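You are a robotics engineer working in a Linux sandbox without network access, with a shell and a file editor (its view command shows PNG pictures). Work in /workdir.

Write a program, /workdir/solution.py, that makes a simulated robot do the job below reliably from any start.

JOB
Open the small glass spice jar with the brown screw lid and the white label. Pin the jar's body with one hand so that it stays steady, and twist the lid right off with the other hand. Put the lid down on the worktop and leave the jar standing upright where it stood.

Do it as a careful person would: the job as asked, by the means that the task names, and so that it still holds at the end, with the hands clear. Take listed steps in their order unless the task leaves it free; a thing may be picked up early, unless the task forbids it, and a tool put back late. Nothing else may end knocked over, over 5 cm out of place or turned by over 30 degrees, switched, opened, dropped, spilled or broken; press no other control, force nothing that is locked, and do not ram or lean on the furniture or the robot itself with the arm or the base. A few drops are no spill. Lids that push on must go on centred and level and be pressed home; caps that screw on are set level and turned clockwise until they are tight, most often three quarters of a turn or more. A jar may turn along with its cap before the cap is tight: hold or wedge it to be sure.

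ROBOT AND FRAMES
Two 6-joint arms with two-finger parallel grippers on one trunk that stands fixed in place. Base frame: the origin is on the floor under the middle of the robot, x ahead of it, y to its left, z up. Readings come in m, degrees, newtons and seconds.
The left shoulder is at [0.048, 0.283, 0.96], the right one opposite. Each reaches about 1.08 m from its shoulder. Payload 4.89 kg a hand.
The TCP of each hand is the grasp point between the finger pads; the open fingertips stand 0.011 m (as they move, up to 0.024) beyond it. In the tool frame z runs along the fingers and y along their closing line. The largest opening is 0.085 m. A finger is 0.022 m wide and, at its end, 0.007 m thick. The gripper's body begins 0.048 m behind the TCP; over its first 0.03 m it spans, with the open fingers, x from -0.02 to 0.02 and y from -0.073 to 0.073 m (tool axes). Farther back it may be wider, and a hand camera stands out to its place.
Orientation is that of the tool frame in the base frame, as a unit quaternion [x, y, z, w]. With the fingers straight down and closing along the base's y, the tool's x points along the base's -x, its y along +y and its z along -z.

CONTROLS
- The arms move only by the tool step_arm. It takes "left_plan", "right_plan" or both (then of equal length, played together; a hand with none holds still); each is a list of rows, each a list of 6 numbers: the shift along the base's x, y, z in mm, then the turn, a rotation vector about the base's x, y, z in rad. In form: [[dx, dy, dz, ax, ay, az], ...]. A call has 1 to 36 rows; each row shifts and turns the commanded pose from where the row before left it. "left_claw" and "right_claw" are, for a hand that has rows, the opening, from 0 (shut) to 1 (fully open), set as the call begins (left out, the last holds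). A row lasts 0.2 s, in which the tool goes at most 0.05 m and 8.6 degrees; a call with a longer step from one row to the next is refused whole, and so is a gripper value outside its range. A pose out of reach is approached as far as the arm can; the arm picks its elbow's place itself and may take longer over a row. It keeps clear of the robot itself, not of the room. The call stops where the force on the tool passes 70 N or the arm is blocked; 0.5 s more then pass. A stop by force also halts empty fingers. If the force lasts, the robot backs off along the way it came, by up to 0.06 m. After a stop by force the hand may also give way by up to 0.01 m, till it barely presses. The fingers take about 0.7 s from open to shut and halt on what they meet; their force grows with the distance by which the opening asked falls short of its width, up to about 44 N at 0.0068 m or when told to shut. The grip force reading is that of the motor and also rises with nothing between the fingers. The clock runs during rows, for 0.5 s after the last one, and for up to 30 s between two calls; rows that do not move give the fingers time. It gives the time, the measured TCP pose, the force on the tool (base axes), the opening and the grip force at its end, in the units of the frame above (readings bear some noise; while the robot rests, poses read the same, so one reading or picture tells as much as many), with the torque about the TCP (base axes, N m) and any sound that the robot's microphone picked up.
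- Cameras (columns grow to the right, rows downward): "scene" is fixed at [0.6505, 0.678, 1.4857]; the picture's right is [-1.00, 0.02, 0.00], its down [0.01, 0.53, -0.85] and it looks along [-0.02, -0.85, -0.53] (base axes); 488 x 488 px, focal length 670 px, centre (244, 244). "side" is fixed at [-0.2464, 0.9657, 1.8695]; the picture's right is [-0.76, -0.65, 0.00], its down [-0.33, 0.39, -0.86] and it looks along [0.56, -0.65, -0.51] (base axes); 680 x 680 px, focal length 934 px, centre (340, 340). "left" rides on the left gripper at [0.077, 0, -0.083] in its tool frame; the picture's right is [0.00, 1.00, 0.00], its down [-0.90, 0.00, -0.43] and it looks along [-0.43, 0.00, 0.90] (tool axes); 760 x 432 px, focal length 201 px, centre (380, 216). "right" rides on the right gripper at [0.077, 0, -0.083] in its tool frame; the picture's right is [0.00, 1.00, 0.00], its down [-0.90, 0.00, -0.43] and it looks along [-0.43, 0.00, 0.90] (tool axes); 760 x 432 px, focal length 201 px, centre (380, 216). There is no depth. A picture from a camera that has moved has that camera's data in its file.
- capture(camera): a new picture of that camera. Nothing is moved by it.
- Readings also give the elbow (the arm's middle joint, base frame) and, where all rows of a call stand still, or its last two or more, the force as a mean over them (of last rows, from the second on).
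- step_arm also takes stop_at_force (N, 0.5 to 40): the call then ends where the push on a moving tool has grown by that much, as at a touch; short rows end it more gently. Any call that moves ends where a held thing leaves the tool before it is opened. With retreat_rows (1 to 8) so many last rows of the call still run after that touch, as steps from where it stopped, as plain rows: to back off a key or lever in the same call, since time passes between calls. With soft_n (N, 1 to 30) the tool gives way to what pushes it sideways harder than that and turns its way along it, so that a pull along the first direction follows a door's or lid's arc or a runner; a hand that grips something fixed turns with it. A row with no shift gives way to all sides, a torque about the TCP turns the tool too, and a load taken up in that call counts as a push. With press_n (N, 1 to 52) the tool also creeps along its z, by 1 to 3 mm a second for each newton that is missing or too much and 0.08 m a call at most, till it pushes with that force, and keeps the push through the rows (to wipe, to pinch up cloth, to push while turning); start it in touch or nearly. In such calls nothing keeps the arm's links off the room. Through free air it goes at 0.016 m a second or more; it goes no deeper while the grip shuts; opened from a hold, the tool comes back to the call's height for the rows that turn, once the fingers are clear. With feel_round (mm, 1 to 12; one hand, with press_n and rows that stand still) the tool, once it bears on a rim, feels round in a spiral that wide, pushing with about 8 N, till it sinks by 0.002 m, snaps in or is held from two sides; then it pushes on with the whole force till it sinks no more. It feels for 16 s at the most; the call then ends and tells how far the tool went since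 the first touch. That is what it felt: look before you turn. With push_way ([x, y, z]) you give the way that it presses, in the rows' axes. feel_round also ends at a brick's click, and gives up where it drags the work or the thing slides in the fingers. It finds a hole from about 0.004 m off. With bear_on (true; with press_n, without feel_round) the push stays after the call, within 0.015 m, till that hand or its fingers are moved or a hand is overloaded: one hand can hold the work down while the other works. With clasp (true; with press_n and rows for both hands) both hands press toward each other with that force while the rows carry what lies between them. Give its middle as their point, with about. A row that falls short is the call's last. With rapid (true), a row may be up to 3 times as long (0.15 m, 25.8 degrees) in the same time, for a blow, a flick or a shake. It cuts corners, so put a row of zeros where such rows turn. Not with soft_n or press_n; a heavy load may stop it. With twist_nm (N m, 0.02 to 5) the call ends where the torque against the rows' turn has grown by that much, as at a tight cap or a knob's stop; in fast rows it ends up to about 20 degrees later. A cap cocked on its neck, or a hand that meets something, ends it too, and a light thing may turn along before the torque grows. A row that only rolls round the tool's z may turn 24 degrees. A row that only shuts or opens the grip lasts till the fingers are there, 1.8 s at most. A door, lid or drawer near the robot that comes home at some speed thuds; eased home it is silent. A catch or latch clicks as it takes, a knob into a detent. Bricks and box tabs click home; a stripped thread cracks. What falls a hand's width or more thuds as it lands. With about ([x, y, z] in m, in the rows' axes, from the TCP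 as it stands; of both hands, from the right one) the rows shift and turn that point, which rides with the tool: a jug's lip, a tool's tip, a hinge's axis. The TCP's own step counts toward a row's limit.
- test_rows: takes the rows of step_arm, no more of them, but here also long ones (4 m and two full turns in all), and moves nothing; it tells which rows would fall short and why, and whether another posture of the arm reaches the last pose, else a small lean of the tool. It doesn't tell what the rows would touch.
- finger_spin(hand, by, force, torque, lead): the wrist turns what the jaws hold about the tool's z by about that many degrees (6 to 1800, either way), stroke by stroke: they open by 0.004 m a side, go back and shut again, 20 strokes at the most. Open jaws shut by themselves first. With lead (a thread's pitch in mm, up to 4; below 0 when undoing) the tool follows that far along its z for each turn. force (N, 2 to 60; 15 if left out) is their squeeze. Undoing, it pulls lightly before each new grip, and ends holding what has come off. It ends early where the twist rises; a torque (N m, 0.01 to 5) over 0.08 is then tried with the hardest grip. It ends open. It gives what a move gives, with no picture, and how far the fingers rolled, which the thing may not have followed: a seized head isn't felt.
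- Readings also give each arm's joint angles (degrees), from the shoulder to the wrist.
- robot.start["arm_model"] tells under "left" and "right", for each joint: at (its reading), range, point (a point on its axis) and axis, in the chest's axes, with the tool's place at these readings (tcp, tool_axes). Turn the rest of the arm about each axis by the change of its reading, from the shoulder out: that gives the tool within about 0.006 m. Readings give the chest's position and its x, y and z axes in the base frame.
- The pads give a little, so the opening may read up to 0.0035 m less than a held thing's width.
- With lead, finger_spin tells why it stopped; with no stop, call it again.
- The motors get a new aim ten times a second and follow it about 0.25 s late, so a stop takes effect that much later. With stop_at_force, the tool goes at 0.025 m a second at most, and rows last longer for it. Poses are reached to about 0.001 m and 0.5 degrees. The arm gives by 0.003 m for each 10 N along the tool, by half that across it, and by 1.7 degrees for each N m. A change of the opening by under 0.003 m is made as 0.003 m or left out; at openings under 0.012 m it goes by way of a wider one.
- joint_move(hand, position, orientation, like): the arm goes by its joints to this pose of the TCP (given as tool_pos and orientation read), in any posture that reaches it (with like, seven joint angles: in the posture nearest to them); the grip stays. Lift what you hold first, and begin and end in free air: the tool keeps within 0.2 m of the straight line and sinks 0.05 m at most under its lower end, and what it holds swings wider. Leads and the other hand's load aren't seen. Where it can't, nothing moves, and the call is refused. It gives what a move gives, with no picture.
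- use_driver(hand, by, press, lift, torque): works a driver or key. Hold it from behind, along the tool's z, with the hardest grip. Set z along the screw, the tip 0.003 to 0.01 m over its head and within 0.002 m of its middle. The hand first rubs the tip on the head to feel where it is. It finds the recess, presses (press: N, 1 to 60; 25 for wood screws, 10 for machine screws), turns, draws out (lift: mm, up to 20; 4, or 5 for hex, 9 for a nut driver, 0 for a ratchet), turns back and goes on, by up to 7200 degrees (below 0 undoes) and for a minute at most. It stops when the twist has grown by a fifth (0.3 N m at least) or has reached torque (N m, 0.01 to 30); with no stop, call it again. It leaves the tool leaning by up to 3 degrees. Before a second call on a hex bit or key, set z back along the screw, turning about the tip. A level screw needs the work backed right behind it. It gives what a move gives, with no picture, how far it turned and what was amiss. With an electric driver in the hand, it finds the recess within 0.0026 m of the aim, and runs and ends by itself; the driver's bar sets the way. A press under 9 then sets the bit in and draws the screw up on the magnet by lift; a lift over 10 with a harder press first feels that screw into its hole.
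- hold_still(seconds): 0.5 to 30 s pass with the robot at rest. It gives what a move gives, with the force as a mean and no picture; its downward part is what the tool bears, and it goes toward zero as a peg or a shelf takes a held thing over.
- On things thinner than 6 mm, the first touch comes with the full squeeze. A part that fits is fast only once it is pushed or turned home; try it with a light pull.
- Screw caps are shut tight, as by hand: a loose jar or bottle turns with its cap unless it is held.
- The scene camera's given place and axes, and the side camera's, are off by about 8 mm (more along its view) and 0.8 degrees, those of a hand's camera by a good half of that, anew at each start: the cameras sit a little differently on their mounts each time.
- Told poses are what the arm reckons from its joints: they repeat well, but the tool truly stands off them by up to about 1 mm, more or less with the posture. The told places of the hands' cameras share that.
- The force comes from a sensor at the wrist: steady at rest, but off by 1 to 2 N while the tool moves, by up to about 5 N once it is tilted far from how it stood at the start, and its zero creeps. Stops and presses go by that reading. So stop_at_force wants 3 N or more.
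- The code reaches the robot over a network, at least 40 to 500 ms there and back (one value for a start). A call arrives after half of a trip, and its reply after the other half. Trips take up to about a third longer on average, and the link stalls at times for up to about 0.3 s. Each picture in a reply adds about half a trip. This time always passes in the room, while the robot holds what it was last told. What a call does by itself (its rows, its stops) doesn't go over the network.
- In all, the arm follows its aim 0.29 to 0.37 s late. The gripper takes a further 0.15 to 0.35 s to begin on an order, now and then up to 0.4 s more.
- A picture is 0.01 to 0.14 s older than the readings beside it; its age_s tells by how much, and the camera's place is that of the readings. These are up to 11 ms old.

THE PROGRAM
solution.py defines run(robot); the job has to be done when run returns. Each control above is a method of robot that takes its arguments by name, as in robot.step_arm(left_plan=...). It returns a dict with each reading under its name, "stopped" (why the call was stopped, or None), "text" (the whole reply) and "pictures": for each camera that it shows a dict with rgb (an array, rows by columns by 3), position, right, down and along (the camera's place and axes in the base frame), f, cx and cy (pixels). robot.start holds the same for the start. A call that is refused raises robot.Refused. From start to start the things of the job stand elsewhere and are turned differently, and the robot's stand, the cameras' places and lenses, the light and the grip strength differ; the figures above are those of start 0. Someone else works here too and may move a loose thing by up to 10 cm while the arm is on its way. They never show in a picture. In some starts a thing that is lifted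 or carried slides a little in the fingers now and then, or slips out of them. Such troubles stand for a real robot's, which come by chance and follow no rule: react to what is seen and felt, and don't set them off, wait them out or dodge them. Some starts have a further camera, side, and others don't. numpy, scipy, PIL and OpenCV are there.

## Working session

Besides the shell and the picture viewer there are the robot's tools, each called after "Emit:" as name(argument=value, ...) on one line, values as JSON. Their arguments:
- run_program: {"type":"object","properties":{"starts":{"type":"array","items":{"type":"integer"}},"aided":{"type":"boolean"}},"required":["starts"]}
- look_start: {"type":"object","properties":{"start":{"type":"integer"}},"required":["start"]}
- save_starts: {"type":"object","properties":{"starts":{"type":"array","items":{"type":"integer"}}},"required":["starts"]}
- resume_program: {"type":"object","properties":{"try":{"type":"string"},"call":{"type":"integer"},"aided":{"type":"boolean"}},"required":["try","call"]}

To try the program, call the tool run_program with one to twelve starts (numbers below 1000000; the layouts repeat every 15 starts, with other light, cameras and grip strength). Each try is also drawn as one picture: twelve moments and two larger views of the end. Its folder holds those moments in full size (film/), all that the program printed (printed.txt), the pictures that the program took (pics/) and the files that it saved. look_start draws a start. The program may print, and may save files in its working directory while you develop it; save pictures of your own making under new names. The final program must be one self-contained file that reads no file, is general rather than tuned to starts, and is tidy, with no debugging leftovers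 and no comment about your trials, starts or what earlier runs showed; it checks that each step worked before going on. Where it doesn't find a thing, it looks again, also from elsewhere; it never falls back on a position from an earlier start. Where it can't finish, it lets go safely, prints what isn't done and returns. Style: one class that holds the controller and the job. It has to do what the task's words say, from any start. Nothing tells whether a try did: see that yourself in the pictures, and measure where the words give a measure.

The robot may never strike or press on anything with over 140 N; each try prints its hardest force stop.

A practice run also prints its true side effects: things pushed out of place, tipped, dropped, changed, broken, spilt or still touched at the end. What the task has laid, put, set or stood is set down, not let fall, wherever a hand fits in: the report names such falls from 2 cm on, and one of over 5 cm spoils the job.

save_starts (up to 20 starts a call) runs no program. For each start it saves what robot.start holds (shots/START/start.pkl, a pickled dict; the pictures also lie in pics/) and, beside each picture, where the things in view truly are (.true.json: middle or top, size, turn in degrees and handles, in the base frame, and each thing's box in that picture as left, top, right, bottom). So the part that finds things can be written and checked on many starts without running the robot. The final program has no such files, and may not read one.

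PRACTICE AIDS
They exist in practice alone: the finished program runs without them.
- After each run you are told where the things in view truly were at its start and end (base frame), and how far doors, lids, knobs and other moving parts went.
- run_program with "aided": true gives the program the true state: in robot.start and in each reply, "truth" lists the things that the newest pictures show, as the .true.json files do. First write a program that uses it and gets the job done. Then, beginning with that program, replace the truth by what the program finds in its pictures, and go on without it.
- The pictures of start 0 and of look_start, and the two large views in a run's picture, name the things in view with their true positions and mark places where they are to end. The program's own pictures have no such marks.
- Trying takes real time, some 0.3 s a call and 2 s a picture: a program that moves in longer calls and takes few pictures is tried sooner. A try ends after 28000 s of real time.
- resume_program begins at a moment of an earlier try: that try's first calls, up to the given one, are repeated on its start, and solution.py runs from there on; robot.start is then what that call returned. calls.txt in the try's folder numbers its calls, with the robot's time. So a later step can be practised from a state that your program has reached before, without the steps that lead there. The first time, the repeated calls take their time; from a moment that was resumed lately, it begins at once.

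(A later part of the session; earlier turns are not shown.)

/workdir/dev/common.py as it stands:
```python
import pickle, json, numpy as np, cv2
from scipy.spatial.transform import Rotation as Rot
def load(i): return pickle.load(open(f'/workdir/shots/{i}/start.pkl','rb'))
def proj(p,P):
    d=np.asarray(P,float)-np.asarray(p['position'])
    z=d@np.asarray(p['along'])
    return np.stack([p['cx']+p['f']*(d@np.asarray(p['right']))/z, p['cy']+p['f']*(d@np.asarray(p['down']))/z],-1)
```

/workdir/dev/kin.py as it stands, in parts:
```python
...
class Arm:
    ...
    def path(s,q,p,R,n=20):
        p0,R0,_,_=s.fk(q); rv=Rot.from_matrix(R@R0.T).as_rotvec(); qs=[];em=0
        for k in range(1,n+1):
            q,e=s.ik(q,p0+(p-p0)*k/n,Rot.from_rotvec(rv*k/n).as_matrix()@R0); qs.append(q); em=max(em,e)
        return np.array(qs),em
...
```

```bash
cd /workdir; cp solution.py dev/aided1.py; ls runs/004_start6; python3 - <<'E'
import cv2,numpy as np,pickle
s=pickle.load(open('runs/004_start14/shots.pkl','rb'))
ims=[]
for x in s[:-1]:
    im=cv2.resize(x['pic']['rgb'][...,::-1],(608,346),interpolation=cv2.INTER_AREA); cv2.putText(im,x['tag']+' '+x['cam'],(5,25),0,0.8,(0,255,255),2); ims.append(im)
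cv2.imwrite('dev/v.jpg',np.vstack([np.hstack(ims[r*3:r*3+3]) for r in range(5)]))
E
```

```text
calls.txt
film
film.png
pics
printed.txt
shots.pkl
solution.py
```

View /workdir/dev/v.jpg

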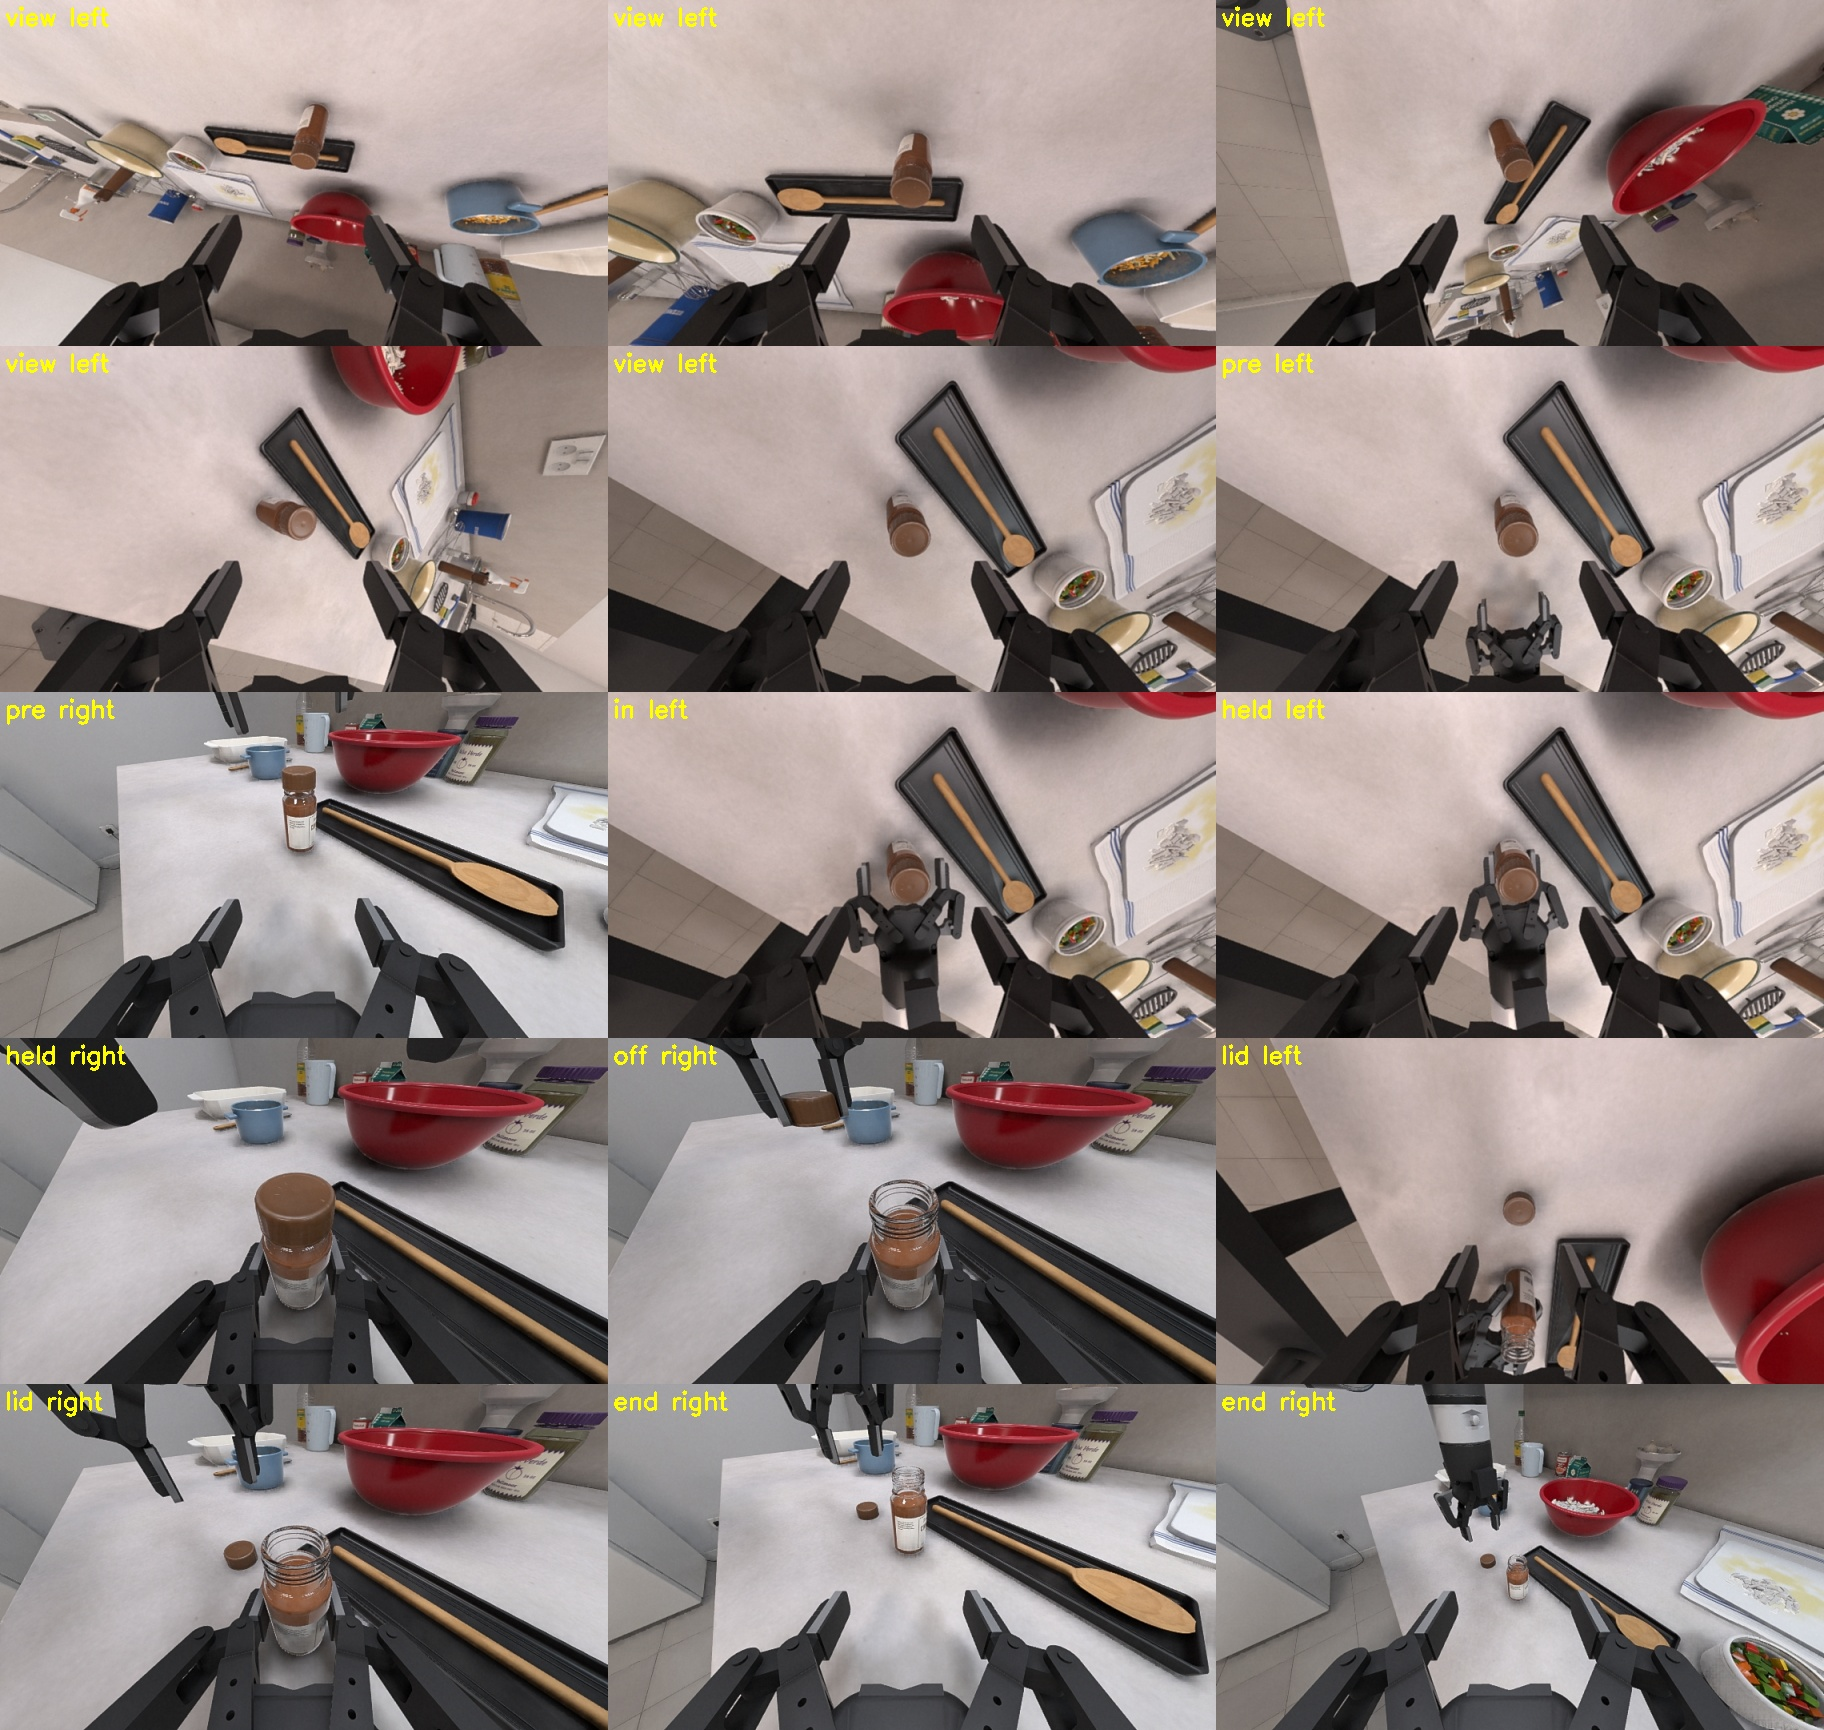

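```bash
cd /workdir; python3 - <<'E'
import sys; sys.path.insert(0,'dev')
from common import *
rows=[]
for st in (2,5,8,10,13,14):
    s=pickle.load(open(f'runs/004_start{st}/shots.pkl','rb'))
    ims=[]
    for k in (0,1,2,3,4,8):
        x=s[k]; lid=[t for t in x['truth'] if t['name']=='lid'][0]['centre']
        c=proj(x['pic'],np.array(lid)-[0,0,0.015]).round().astype(int)
        im=x['pic']['rgb'][c[1]-50:c[1]+50,c[0]-50:c[0]+50,::-1]
        ims.append(cv2.resize(im,None,fx=3,fy=3,interpolation=cv2.INTER_CUBIC))
    rows.append(np.hstack(ims))
cv2.imwrite('dev/v.jpg',np.vstack(rows))
E
```

```text
(no output)
```

View /workdir/dev/v.jpg

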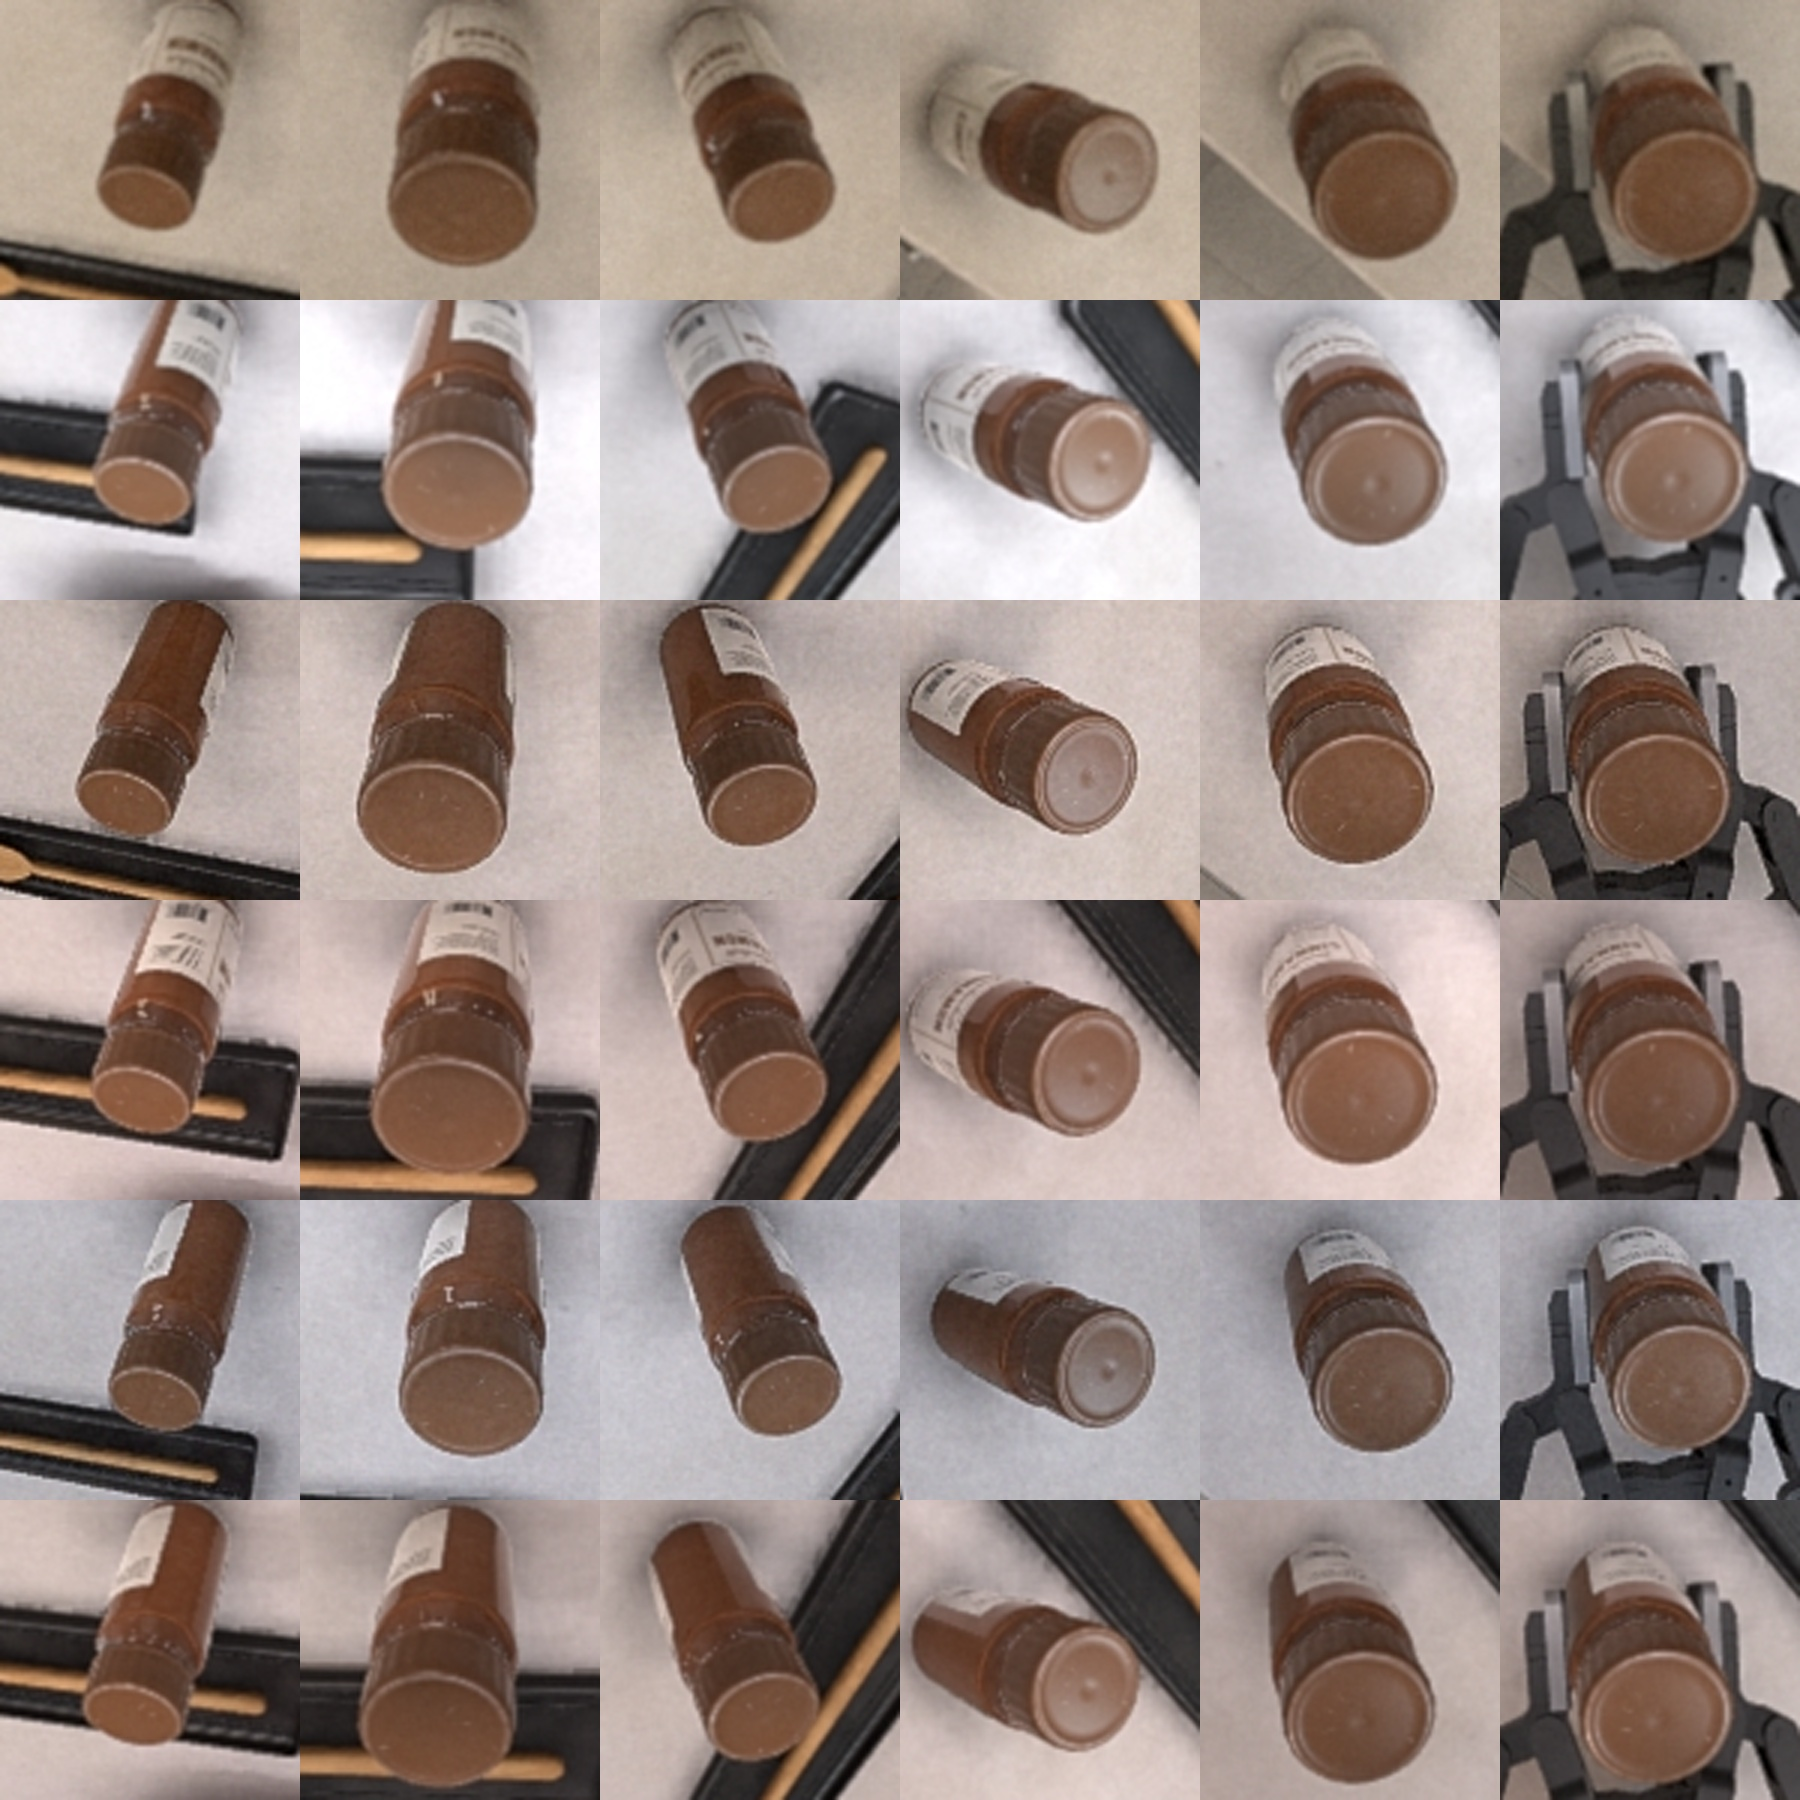

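Emit:
save_starts(starts=[20,21,22,23,24,25,26,27,28,29,30,31,32,33,34,35,36,37,38,39])

```text
shots/20: start.pkl, pics/000_scene.true.json, pics/000_right.true.json, pics/000_left.true.json, pics/000_side.true.json
shots/21: start.pkl, pics/000_scene.true.json, pics/000_right.true.json, pics/000_left.true.json, pics/000_side.true.json
shots/22: start.pkl, pics/000_scene.true.json, pics/000_right.true.json, pics/000_left.true.json, pics/000_side.true.json
shots/23: start.pkl, pics/000_scene.true.json, pics/000_right.true.json, pics/000_left.true.json, pics/000_side.true.json
shots/24: start.pkl, pics/000_scene.true.json, pics/000_right.true.json, pics/000_left.true.json, pics/000_side.true.json
shots/25: start.pkl, pics/000_scene.true.json, pics/000_right.true.json, pics/000_left.true.json, pics/000_side.true.json
shots/26: start.pkl, pics/000_scene.true.json, pics/000_right.true.json, pics/000_left.true.json, pics/000_side.true.json
shots/27: start.pkl, pics/000_scene.true.json, pics/000_right.true.json, pics/000_left.true.json, pics/000_side.true.json
shots/28: start.pkl, pics/000_scene.true.json, pics/000_right.true.json, pics/000_left.true.json, pics/000_side.true.json
shots/29: start.pkl, pics/000_scene.true.json, pics/000_right.true.json, pics/000_left.true.json, pics/000_side.true.json
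shots/30: start.pkl, pics/000_scene.true.json, pics/000_right.true.json, pics/000_left.true.json, pics/000_side.true.json
shots/31: start.pkl, pics/000_scene.true.json, pics/000_right.true.json, pics/000_left.true.json, pics/000_side.true.json
shots/32: start.pkl, pics/000_scene.true.json, pics/000_right.true.json, pics/000_left.true.json, pics/000_side.true.json
shots/33: start.pkl, pics/000_scene.true.json, pics/000_right.true.json, pics/000_left.true.json, pics/000_side.true.json
shots/34: start.pkl, pics/000_scene.true.json, pics/000_right.true.json, pics/000_left.true.json, pics/000_side.true.json
shots/35: start.pkl, pics/000_scene.true.json, pics/000_right.true.json, pics/000_left.true.json, pics/000_side.true.json
shots/36: start.pkl, pics/000_scene.true.json, pics/000_right.true.json, pics/000_left.true.json, pics/000_side.true.json
shots/37: start.pkl, pics/000_scene.true.json, pics/000_right.true.json, pics/000_left.true.json, pics/000_side.true.json
shots/38: start.pkl, pics/000_scene.true.json, pics/000_right.true.json, pics/000_left.true.json, pics/000_side.true.json
shots/39: start.pkl, pics/000_scene.true.json, pics/000_right.true.json, pics/000_left.true.json, pics/000_side.true.json
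```

Emit:
save_starts(starts=[40,41,42,43,44,45,46,47,48,49,50,51,52,53,54,55,56,57,58,59])

```text
shots/40: start.pkl, pics/000_scene.true.json, pics/000_right.true.json, pics/000_left.true.json, pics/000_side.true.json
shots/41: start.pkl, pics/000_scene.true.json, pics/000_right.true.json, pics/000_left.true.json, pics/000_side.true.json
shots/42: start.pkl, pics/000_scene.true.json, pics/000_right.true.json, pics/000_left.true.json, pics/000_side.true.json
shots/43: start.pkl, pics/000_scene.true.json, pics/000_right.true.json, pics/000_left.true.json, pics/000_side.true.json
shots/44: start.pkl, pics/000_scene.true.json, pics/000_right.true.json, pics/000_left.true.json, pics/000_side.true.json
shots/45: start.pkl, pics/000_scene.true.json, pics/000_right.true.json, pics/000_left.true.json, pics/000_side.true.json
shots/46: start.pkl, pics/000_scene.true.json, pics/000_right.true.json, pics/000_left.true.json, pics/000_side.true.json
shots/47: start.pkl, pics/000_scene.true.json, pics/000_right.true.json, pics/000_left.true.json, pics/000_side.true.json
shots/48: start.pkl, pics/000_scene.true.json, pics/000_right.true.json, pics/000_left.true.json, pics/000_side.true.json
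shots/49: start.pkl, pics/000_scene.true.json, pics/000_right.true.json, pics/000_left.true.json, pics/000_side.true.json
shots/50: start.pkl, pics/000_scene.true.json, pics/000_right.true.json, pics/000_left.true.json, pics/000_side.true.json
shots/51: start.pkl, pics/000_scene.true.json, pics/000_right.true.json, pics/000_left.true.json, pics/000_side.true.json
shots/52: start.pkl, pics/000_scene.true.json, pics/000_right.true.json, pics/000_left.true.json, pics/000_side.true.json
shots/53: start.pkl, pics/000_scene.true.json, pics/000_right.true.json, pics/000_left.true.json, pics/000_side.true.json
shots/54: start.pkl, pics/000_scene.true.json, pics/000_right.true.json, pics/000_left.true.json, pics/000_side.true.json
shots/55: start.pkl, pics/000_scene.true.json, pics/000_right.true.json, pics/000_left.true.json, pics/000_side.true.json
shots/56: start.pkl, pics/000_scene.true.json, pics/000_right.true.json, pics/000_left.true.json, pics/000_side.true.json
shots/57: start.pkl, pics/000_scene.true.json, pics/000_right.true.json, pics/000_left.true.json, pics/000_side.true.json
shots/58: start.pkl, pics/000_scene.true.json, pics/000_right.true.json, pics/000_left.true.json, pics/000_side.true.json
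shots/59: start.pkl, pics/000_scene.true.json, pics/000_right.true.json, pics/000_left.true.json, pics/000_side.true.json
```

```bash
cd /workdir; python3 - <<'E'
import sys; sys.path.insert(0,'dev')
from common import *
np.set_printoptions(precision=2,suppress=True,linewidth=200)
def feats(rgb):
    im=cv2.GaussianBlur(rgb.astype(np.float32),(0,0),0.8)+4
    s=im[::4,::4].reshape(-1,3); l=s.mean(1)
    k=(l>np.percentile(l,50))&(s.max(1)<250)
    g=np.median(s[k]/l[k,None],0); im=im/g
    white=np.percentile(l,85)
    R,G,B=im[...,0],im[...,1],im[...,2]
    return np.dstack([(R-B)/(R+G+B),(R-G)/np.maximum(R-B,1),im.mean(2)/white])
acc={}
for st in (1,2,3,4,5,6,7,8,9,10,13,14):
    s=pickle.load(open(f'runs/004_start{st}/shots.pkl','rb'))
    for k in (0,1,2,3,4,6,9):
        x=s[k]; F=feats(x['pic']['rgb']); T={t['name']:np.array(t['centre']) for t in x['truth']}
        def add(n,P):
            u=proj(x['pic'],P).round().astype(int)
            if 0<u[0]<759 and 0<u[1]<431: acc.setdefault(n,[]).append(F[u[1],u[0]])
        d=x['pic']['position']-T['lid']; d[2]=0; d/=np.linalg.norm(d)
        add('top',T['lid']+[0,0,0.009]); add('side',T['lid']+0.019*d); add('band',T['lid']+0.021*d-[0,0,0.032])
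        if 'wooden spoon' in T: add('spoon',T['wooden spoon']+[0,-0.115,0.003])
        if 'mixing bowl' in T and k<2: add('bowl',T['mixing bowl']+[-0.09,0,0])
        add('worktop',T['spice jar']+[0,0.08,-0.05])
for i in range(60):
    s=load(i)
    for c in ('scene','side'):
        if c not in s['pictures']: print('no',c,i); continue
        t=json.load(open(f'shots/{i}/pics/000_{c}.true.json'))['things']; b=[q for q in t if q['name']=='lid'][0].get('box')
        if not b: print('hidden',c,i); continue
        F=feats(s['pictures'][c]['rgb'])
        acc.setdefault('far top',[]).append(F[int(b[1]*.7+b[3]*.3),(b[0]+b[2])//2]); acc.setdefault('far side',[]).append(F[int(b[1]*.2+b[3]*.8),(b[0]+b[2])//2])
for n,v in acc.items(): print(n,len(v),*[np.percentile(np.array(v)[:,j],[2,15,50,85,98]) for j in range(3)])
E
```

```text
Traceback (most recent call last):
  File "<stdin>", line 29, in <module>
IndexError: list index out of range
```

```bash
cd /workdir; cat > dev/stats.py <<'E'
import sys; sys.path.insert(0,'dev')
from common import *
np.set_printoptions(precision=2,suppress=True,linewidth=200)
def feats(rgb):
    im=cv2.GaussianBlur(rgb.astype(np.float32),(0,0),0.8)+4
    s=im[::4,::4].reshape(-1,3); l=s.mean(1)
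    k=(l>np.percentile(l,50))&(s.max(1)<250)
    g=np.median(s[k]/l[k,None],0); im=im/g
    white=np.percentile(l,85)
    R,G,B=im[...,0],im[...,1],im[...,2]
    return np.dstack([(R-B)/(R+G+B),(R-G)/np.maximum(R-B,1),im.mean(2)/white])
acc={}
for st in (1,2,3,4,5,6,7,8,9,10,13,14):
    s=pickle.load(open(f'runs/004_start{st}/shots.pkl','rb'))
    for k in (0,1,2,3,4,6,9):
        x=s[k]; F=feats(x['pic']['rgb']); T={t['name']:np.array(t['centre']) for t in x['truth']}
        def add(n,P):
            u=proj(x['pic'],P).round().astype(int)
            if 0<u[0]<759 and 0<u[1]<431: acc.setdefault(n,[]).append(F[u[1],u[0]])
        d=x['pic']['position']-T['lid']; d[2]=0; d/=np.linalg.norm(d)
        add('top',T['lid']+[0,0,0.009]); add('side',T['lid']+0.019*d); add('band',T['lid']+0.021*d-[0,0,0.032])
        if 'wooden spoon' in T: add('spoon',T['wooden spoon']+[0,-0.115,0.003])
        if 'mixing bowl' in T and k<2: add('bowl',T['mixing bowl']+[-0.09,0,0])
        add('worktop',T['spice jar']+[0,0.08,-0.05])
for i in range(60):
    s=load(i)
    for c in ('scene','side'):
        if c not in s['pictures']: print('no',c,i); continue
        t=json.load(open(f'shots/{i}/pics/000_{c}.true.json'))['things']; b=([q.get('box') for q in t if q['name']=='lid']+[None])[0]
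        if not b: print('hidden',c,i); continue
        F=feats(s['pictures'][c]['rgb'])
        acc.setdefault('far top',[]).append(F[int(b[1]*.7+b[3]*.3),(b[0]+b[2])//2]); acc.setdefault('far side',[]).append(F[int(b[1]*.2+b[3]*.8),(b[0]+b[2])//2])
for n,v in acc.items(): print(n,len(v),*[np.percentile(np.array(v)[:,j],[2,15,50,85,98]) for j in range(3)])
E
python3 dev/stats.py
```

```text
hidden scene 20
hidden side 20
hidden scene 29
hidden side 29
hidden scene 40
hidden side 40
hidden scene 55
hidden side 55
top 84 [0.01 0.11 0.17 0.19 0.21] [0.57 0.58 0.59 0.62 0.87] [0.38 0.45 0.49 0.56 0.78]
side 84 [0.1  0.14 0.18 0.22 0.25] [0.55 0.57 0.6  0.64 0.68] [0.24 0.27 0.32 0.38 0.54]
band 84 [0.01 0.06 0.21 0.26 0.29] [0.31 0.61 0.64 0.67 0.73] [0.27 0.3  0.36 0.55 0.85]
spoon 71 [-0.01  0.16  0.18  0.19  0.19] [-0.36  0.45  0.46  0.47  0.96] [0.15 0.7  0.74 0.76 0.78]
worktop 84 [-0.   -0.    0.    0.01  0.04] [-0.01  0.36  0.7   1.22  2.07] [0.71 0.92 0.97 0.99 1.04]
bowl 9 [0.07 0.32 0.37 0.4  0.41] [0.9  1.05 1.06 1.06 1.07] [0.15 0.24 0.28 0.29 0.3 ]
far top 112 [0.03 0.08 0.16 0.2  0.22] [0.57 0.59 0.61 0.65 0.92] [0.44 0.48 0.53 0.65 0.76]
far side 112 [0.14 0.16 0.18 0.2  0.23] [0.55 0.57 0.6  0.64 0.65] [0.25 0.28 0.32 0.39 0.45]
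```

```bash
cd /workdir; python3 - <<'E'
import sys; sys.path.insert(0,'dev')
from common import *
rows=[]
for i in (20,29,40,55):
    s=load(i); print(i,json.load(open(f'shots/{i}/pics/000_left.true.json'))['things'][:1],json.load(open(f'shots/{i}/pics/000_right.true.json'))['things'][:1])
    rows.append(np.hstack([cv2.resize(s['pictures'][c]['rgb'][...,::-1],(250,250) if c in('scene','side') else (440,250),interpolation=cv2.INTER_AREA) for c in ('scene','side','left','right')]))
cv2.imwrite('dev/v.jpg',np.vstack(rows))
E
```

```text
20 [{'name': 'spice jar', 'centre': [0.777, 0.076, 0.96], 'size': [0.043, 0.043, 0.1], 'yaw': 152.0, 'tilt': 0, 'foot_top_z': [0.91, 1.01]}] [{'name': 'spice jar', 'centre': [0.777, 0.076, 0.96], 'size': [0.043, 0.043, 0.1], 'yaw': 152.0, 'tilt': 0, 'foot_top_z': [0.91, 1.01]}]
29 [{'name': 'spice jar', 'centre': [0.835, 0.104, 0.96], 'size': [0.043, 0.043, 0.1], 'yaw': 45.0, 'tilt': 0, 'foot_top_z': [0.91, 1.01], 'box': [298, 283, 323, 315]}] [{'name': 'spice jar', 'centre': [0.835, 0.104, 0.96], 'size': [0.043, 0.043, 0.1], 'yaw': 45.0, 'tilt': 0, 'foot_top_z': [0.91, 1.01]}]
40 [{'name': 'spice jar', 'centre': [0.82, 0.07, 0.96], 'size': [0.043, 0.043, 0.1], 'yaw': 173.0, 'tilt': 0, 'foot_top_z': [0.91, 1.01], 'box': [321, 295, 342, 326]}] [{'name': 'spice jar', 'centre': [0.82, 0.07, 0.96], 'size': [0.043, 0.043, 0.1], 'yaw': 173.0, 'tilt': 0, 'foot_top_z': [0.91, 1.01], 'box': [455, 299, 474, 333]}]
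55 [{'name': 'spice jar', 'centre': [0.82, 0.07, 0.96], 'size': [0.043, 0.043, 0.1], 'yaw': 173.0, 'tilt': 0, 'foot_top_z': [0.91, 1.01], 'box': [293, 278, 311, 310]}] [{'name': 'spice jar', 'centre': [0.82, 0.07, 0.96], 'size': [0.043, 0.043, 0.1], 'yaw': 173.0, 'tilt': 0, 'foot_top_z': [0.91, 1.01]}]
```

View /workdir/dev/v.jpg

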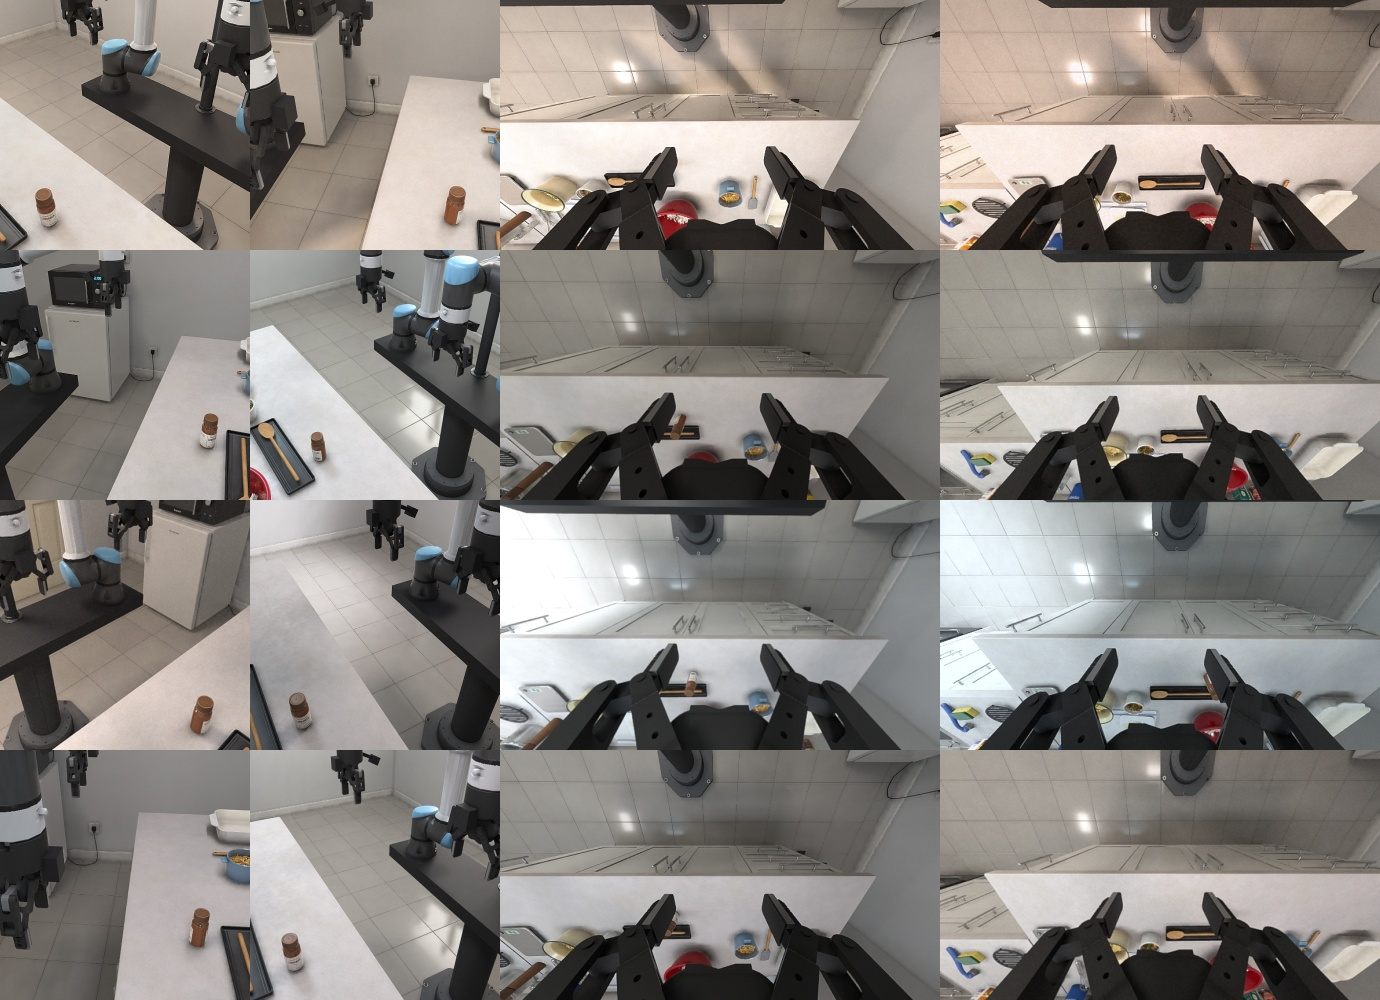

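```bash
cd /workdir; cat > dev/vis.py <<'E'
import cv2
import numpy as np
from scipy.ndimage import map_coordinates, maximum_filter
from scipy.optimize import least_squares
from scipy.spatial.transform import Rotation
UP = np.array([0.0, 0.0, 1.0])
LID_RADIUS, LID_HEIGHT, LID_BEVEL = 0.0195, 0.018, 0.0012
JAR_HEIGHT=0.103
CLOSED_JAR=(0.058,0.103); OPEN_JAR=(0.056,0.074); LOOSE_LID=(0.0,0.018)

def unit(v):
    return v / np.linalg.norm(v, axis=-1, keepdims=True)

def ramp(value, zero, one):
    return np.clip((value - zero) / (one - zero), 0.0, 1.0)

def make_view(picture, mount=np.zeros(6)):
    image = cv2.GaussianBlur(picture["rgb"].astype(np.float32), (0, 0), 0.7) + 4.0
    pixels = image[::4, ::4].reshape(-1, 3)
    pixels = pixels[pixels.max(axis=1) < 253]
    level = pixels.mean(axis=1)
    light = level >= np.median(level)
    image /= np.median(pixels[light] / level[light, None], axis=0)
    red, green, blue = cv2.split(image)
    warmth = (red - blue) / (red + green + blue)
    hue = (red - green) / np.maximum(red - blue, 1.0)
    axes = np.column_stack([picture["right"], picture["down"], picture["along"]])
    return {
        "image": image / np.percentile(level, 85),
        "brown": ramp(warmth, 0.03, 0.09) * ramp(hue, 0.48, 0.54) * ramp(hue, 0.90, 0.78),
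        "position": picture["position"] + axes @ mount[:3],
        "axes": axes @ Rotation.from_rotvec(mount[3:]).as_matrix(),
        "f": picture["f"],
        "centre": np.array([picture["cx"], picture["cy"]]) - 0.5,
    }

def project(view, points):
    local = (points - view["position"]) @ view["axes"]
    return view["centre"] + view["f"] * local[..., :2] / np.maximum(local[..., 2:], 1e-6)

def sample(layer, pixels):
    if layer.ndim == 3:
        return np.stack([sample(layer[..., c], pixels) for c in range(3)], axis=-1)
    return map_coordinates(layer, [pixels[..., 1], pixels[..., 0]], order=1)

def grid(middle, half_x, half_y, pitch):
    xs, ys = (np.arange(-half, half + pitch / 2, pitch) for half in (half_x, half_y))
    return middle + np.stack(np.meshgrid(xs, ys, [0.0], indexing="ij"), axis=-1)[:, :, 0]

def match(view, feet, band):
    middle = feet + UP * np.mean(band)
    ray = unit(middle - view["position"])
    across = unit(np.cross(ray, UP) + 1e-9)
    upward = np.cross(across, ray)
    angles = np.radians(np.arange(0, 360, 30))
    reach = (band[1] - band[0]) / 2 * upward[..., 2:] * np.clip(2 * np.sin(angles), -1, 1) - LID_RADIUS * ray[..., 2:] * np.sin(angles)
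    def ring(scale, margin):
        a = (LID_RADIUS * scale + margin) * np.cos(angles)
        b = reach * scale + margin * np.sin(angles)
        points = middle[..., None, :] + a[:, None] * across[..., None, :] + b[..., None] * upward[..., None, :]
        return sample(view["brown"], project(view, points))
    inside = (ring(0.4, 0.0).mean(axis=-1) + 2 * ring(1.0, -0.004).mean(axis=-1)) / 3
    outside = ring(1.0, 0.006)
    if band[0] > 0:
        outside = outside[..., np.sin(angles) > -0.1]
    return inside - outside.mean(axis=-1)

def lid_outline(view, top, whole=False):
    radius = LID_RADIUS - LID_BEVEL
    toward = view["position"] - top
    facing = np.arctan2(toward[1], toward[0])
    tangent = np.arccos(min(radius / np.hypot(*toward[:2]), 1.0))
    arc = np.linspace(tangent, 2 * np.pi - tangent, 31)
    side = np.linspace(0.003, 0.6 * LID_HEIGHT, 6)
    angles = facing + np.concatenate([np.full(6, arc[0]), arc, np.full(6, arc[-1])])
    drops = LID_BEVEL + np.concatenate([side[::-1], np.zeros(31), side])
    radial = np.column_stack([np.cos(angles), np.sin(angles), np.zeros_like(angles)])
    points = top + radius * radial - drops[:, None] * UP
    ray = points - view["position"]
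    outward = unit(np.cross(np.cross(UP, radial), ray))
    outward[np.sum(outward * (radial + UP), axis=1) < 0] *= -1
    return points + LID_BEVEL * outward, outward

def fit_lid(view, top, dbg=None):
    for span in (8.0, 5.0, 3.0, 2.0):
        points, outward = lid_outline(view, top)
        pixels = project(view, points)
        along = np.gradient(pixels, axis=0)
        normals = unit(np.column_stack([along[:, 1], -along[:, 0]]))
        normals *= np.sign(np.sum(normals * (project(view, points + 0.001 * outward) - pixels), axis=1))[:, None]
        offsets = np.arange(-span, span + 0.01, 0.125)
        def profile(layer, shift):
            return sample(view[layer], pixels[:, None] + (offsets + shift)[:, None] * normals[:, None])
        contrast = np.linalg.norm(profile("image", 1.0) - profile("image", -1.0), axis=-1)
        gate = (0.3 + profile("brown", -2.5).max(axis=1, keepdims=True)*0 + profile("brown", -2.5)) * (1.1 - profile("brown", 3.0))
        best = np.argmax(contrast * gate, axis=1)
        near = np.abs(offsets - offsets[best, None]) <= 1.0
        best = np.argmax(contrast * near, axis=1)
        rows = np.arange(len(best))
        weight = ramp(contrast[rows, best] * gate[rows, best], 0.02, 0.12)
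        edges = pixels + offsets[best, None] * normals
        def misfit(shift):
            return np.sum((project(view, points + shift) - edges) * normals, axis=1)
        shift = least_squares(lambda s: np.r_[weight * misfit(s), s / 0.05], np.zeros(3), loss="cauchy", f_scale=span / 5, x_scale=0.001).x
        top = top + shift
    quality = np.mean(weight * (np.abs(misfit(shift)) < 0.7))
    if dbg is not None: dbg.update(edges=edges,pix=project(view,points+shift),w=weight,res=misfit(shift))
    return top, quality

def calibrate(sightings):
    def misfit(x):
        turn = Rotation.from_rotvec(x[6:]).as_matrix()
        errors = [x[3:6] / 0.004, x[6:] / np.radians(0.4)]
        for view, top in sightings:
            seen = (top - view["position"]) @ view["axes"]
            model = ((x[:3] - view["position"]) @ view["axes"] - x[3:6]) @ turn
            errors += [(model[:2] * seen[2] / model[2] - seen[:2]) / 0.0004, [(model[2] / seen[2] - 1) / 0.02]]
        return np.concatenate(errors)
    fit = least_squares(misfit, np.r_[np.mean([top for _, top in sightings], axis=0), np.zeros(6)], x_scale=0.001)
    return fit.x[:3], fit.x[3:], fit
E
cat > dev/t_coarse.py <<'E'
import sys,time; sys.path.insert(0,'dev')
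from common import *
from vis import *
np.set_printoptions(precision=3,suppress=True,linewidth=200)
G=grid(np.array([0.75,0,0.90]),0.27,0.45,0.006)
res=[]
for i in range(60):
    s=load(i); jar=np.array(json.load(open(f'shots/{i}/pics/000_left.true.json'))['things'][0]['centre'])
    far=np.hypot(*(G[...,:2]-jar[:2]).transpose(2,0,1))>0.10
    o=[];t0=time.time()
    for c in ('scene','side','left','right'):
        m=match(make_view(s['pictures'][c]),G,CLOSED_JAR); k=np.unravel_index(np.argmax(m*~far),m.shape)
        o+= [m[k],np.hypot(*(G[k][:2]-jar[:2])),m[far].max()]
    res.append(o)
res=np.array(res); print(time.time()-t0)
for j,c in enumerate(('scene','side','left','right')):
    print(c,'true',np.percentile(res[:,3*j],[0,5,25,50,100]),'err',np.percentile(res[res[:,3*j]>0.5,3*j+1],[50,90,100]),'false',np.percentile(res[:,3*j+2],[50,90,100]), res[:,3*j].argsort()[:3])
E
python3 dev/t_coarse.py
cat > dev/t_fine.py <<'E'
import sys,time; sys.path.insert(0,'dev')
from common import *
from vis import *
np.set_printoptions(precision=2,suppress=True,linewidth=200)
for st in (1,2,3,4,5,6,7,8,9,10,13,14):
    s=pickle.load(open(f'runs/004_start{st}/shots.pkl','rb'))
    sights=[];Q=[];M=[]
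    for x in s[:5]:
        true=np.array([t for t in x['truth'] if t['name']=='spice jar'][0]['centre'])+[0,0,0.053]
        v=make_view(x['pic']); G=grid(np.r_[true[:2],0.905],0.12,0.12,0.003); m=match(v,G,CLOSED_JAR); k=np.unravel_index(np.argmax(m),m.shape)
        top,q=fit_lid(v,G[k]+UP*JAR_HEIGHT); sights.append((v,top)); Q.append(q); M.append(m[k])
    top,mount,fit=calibrate(sights)
    print(st,'M',np.array(M),'Q',np.array(Q),'err mm',(top-true)*1000,'mount',mount[:3]*1000,np.degrees(mount[3:]),'chi',round(2*fit.cost,1))
print(np.sqrt(np.diag(np.linalg.inv(fit.jac.T@fit.jac)))*1000)
E
python3 dev/t_fine.py
```

```text
2.194091320037842
scene true [0.609 0.714 0.981 0.998 1.   ] err [0.013 0.027 0.049] false [0.142 0.315 0.435] [51 21 30]
side true [0.639 0.723 0.956 0.994 1.   ] err [0.009 0.018 0.036] false [0.112 0.353 0.583] [42  6 10]
left true [0.    0.113 0.329 0.858 1.   ] err [0.016 0.031 0.062] false [0.256 0.348 0.469] [ 5 56 57]
right true [0.001 0.098 0.235 0.569 1.   ] err [0.013 0.026 0.045] false [0.27  0.361 0.503] [26 12 37]
1 M [0.96 1.   1.   0.87 1.  ] Q [0.35 0.98 1.   1.   1.  ] err mm [0.81 2.97 7.12] mount [ -1.96  10.62 -16.52] [1.44 0.69 0.39] chi 159.6
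2 M [1.   1.   1.   0.67 1.  ] Q [1.   1.   1.   1.   0.98] err mm [ 0.77 -0.97 -0.96] mount [-5.09 -3.32 -0.97] [-0.24 -0.02  0.06] chi 6.2
3 M [1.   1.   1.   0.72 1.  ] Q [1.   1.   1.   0.35 0.84] err mm [  3.97  -0.22 -13.41] mount [ 2.91 -2.01  5.77] [0.43 1.08 0.05] chi 285.2
4 M [0.98 0.98 0.99 0.97 1.  ] Q [1.   1.   1.   1.   0.95] err mm [-0.15 -0.09 -1.49] mount [ -3.62   5.51 -13.76] [-0.31  0.01  0.04] chi 21.8
5 M [1.   1.   1.   0.98 0.99] Q [0.44 0.83 0.83 0.91 0.98] err mm [-0.6   0.62  3.11] mount [-3.55  4.43 -2.79] [0.64 0.26 0.19] chi 29.8
6 M [1.   1.   1.   0.67 1.  ] Q [1.   0.95 1.   1.   1.  ] err mm [0.83 0.99 0.53] mount [1.35 2.84 2.4 ] [-0.39 -0.08 -0.06] chi 3.6
7 M [1.   1.   1.   0.79 1.  ] Q [1. 1. 1. 1. 1.] err mm [-0.74 -0.95 -1.1 ] mount [-3.85  4.42  4.15] [-0.47 -0.21 -0.04] chi 6.8
8 M [1.   1.   1.   0.71 1.  ] Q [0.81 0.95 1.   1.   1.  ] err mm [ 1.14 -0.6   0.52] mount [ 2.04 -3.64  0.08] [-0.27  0.13  0.03] chi 3.9
9 M [0.86 1.   1.   0.75 1.  ] Q [0.4 1.  1.  1.  1. ] err mm [-1.28  2.1   6.91] mount [ -1.53   7.58 -16.26] [1.48 1.11 0.62] chi 193.2
10 M [0.95 0.86 0.98 0.97 1.  ] Q [0.37 0.69 0.79 1.   1.  ] err mm [0.2  2.05 2.71] mount [-0.95 -1.11  1.44] [0.63 0.48 0.24] chi 20.4
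13 M [1.   1.   1.   0.82 1.  ] Q [0.91 1.   1.   1.   1.  ] err mm [-0.16  1.39  0.24] mount [-5.3  -1.1  -7.08] [ 0.09 -0.25 -0.04] chi 8.4
14 M [0.97 0.98 1.   0.95 1.  ] Q [0.71 0.6  0.77 0.86 1.  ] err mm [-0.16 -1.13  0.72] mount [ 1.26 -6.29  4.34] [ 0.17 -0.13 -0.07] chi 18.1
[0.42 0.27 0.94 0.93 0.97 1.45 5.33 5.06 6.61]
```

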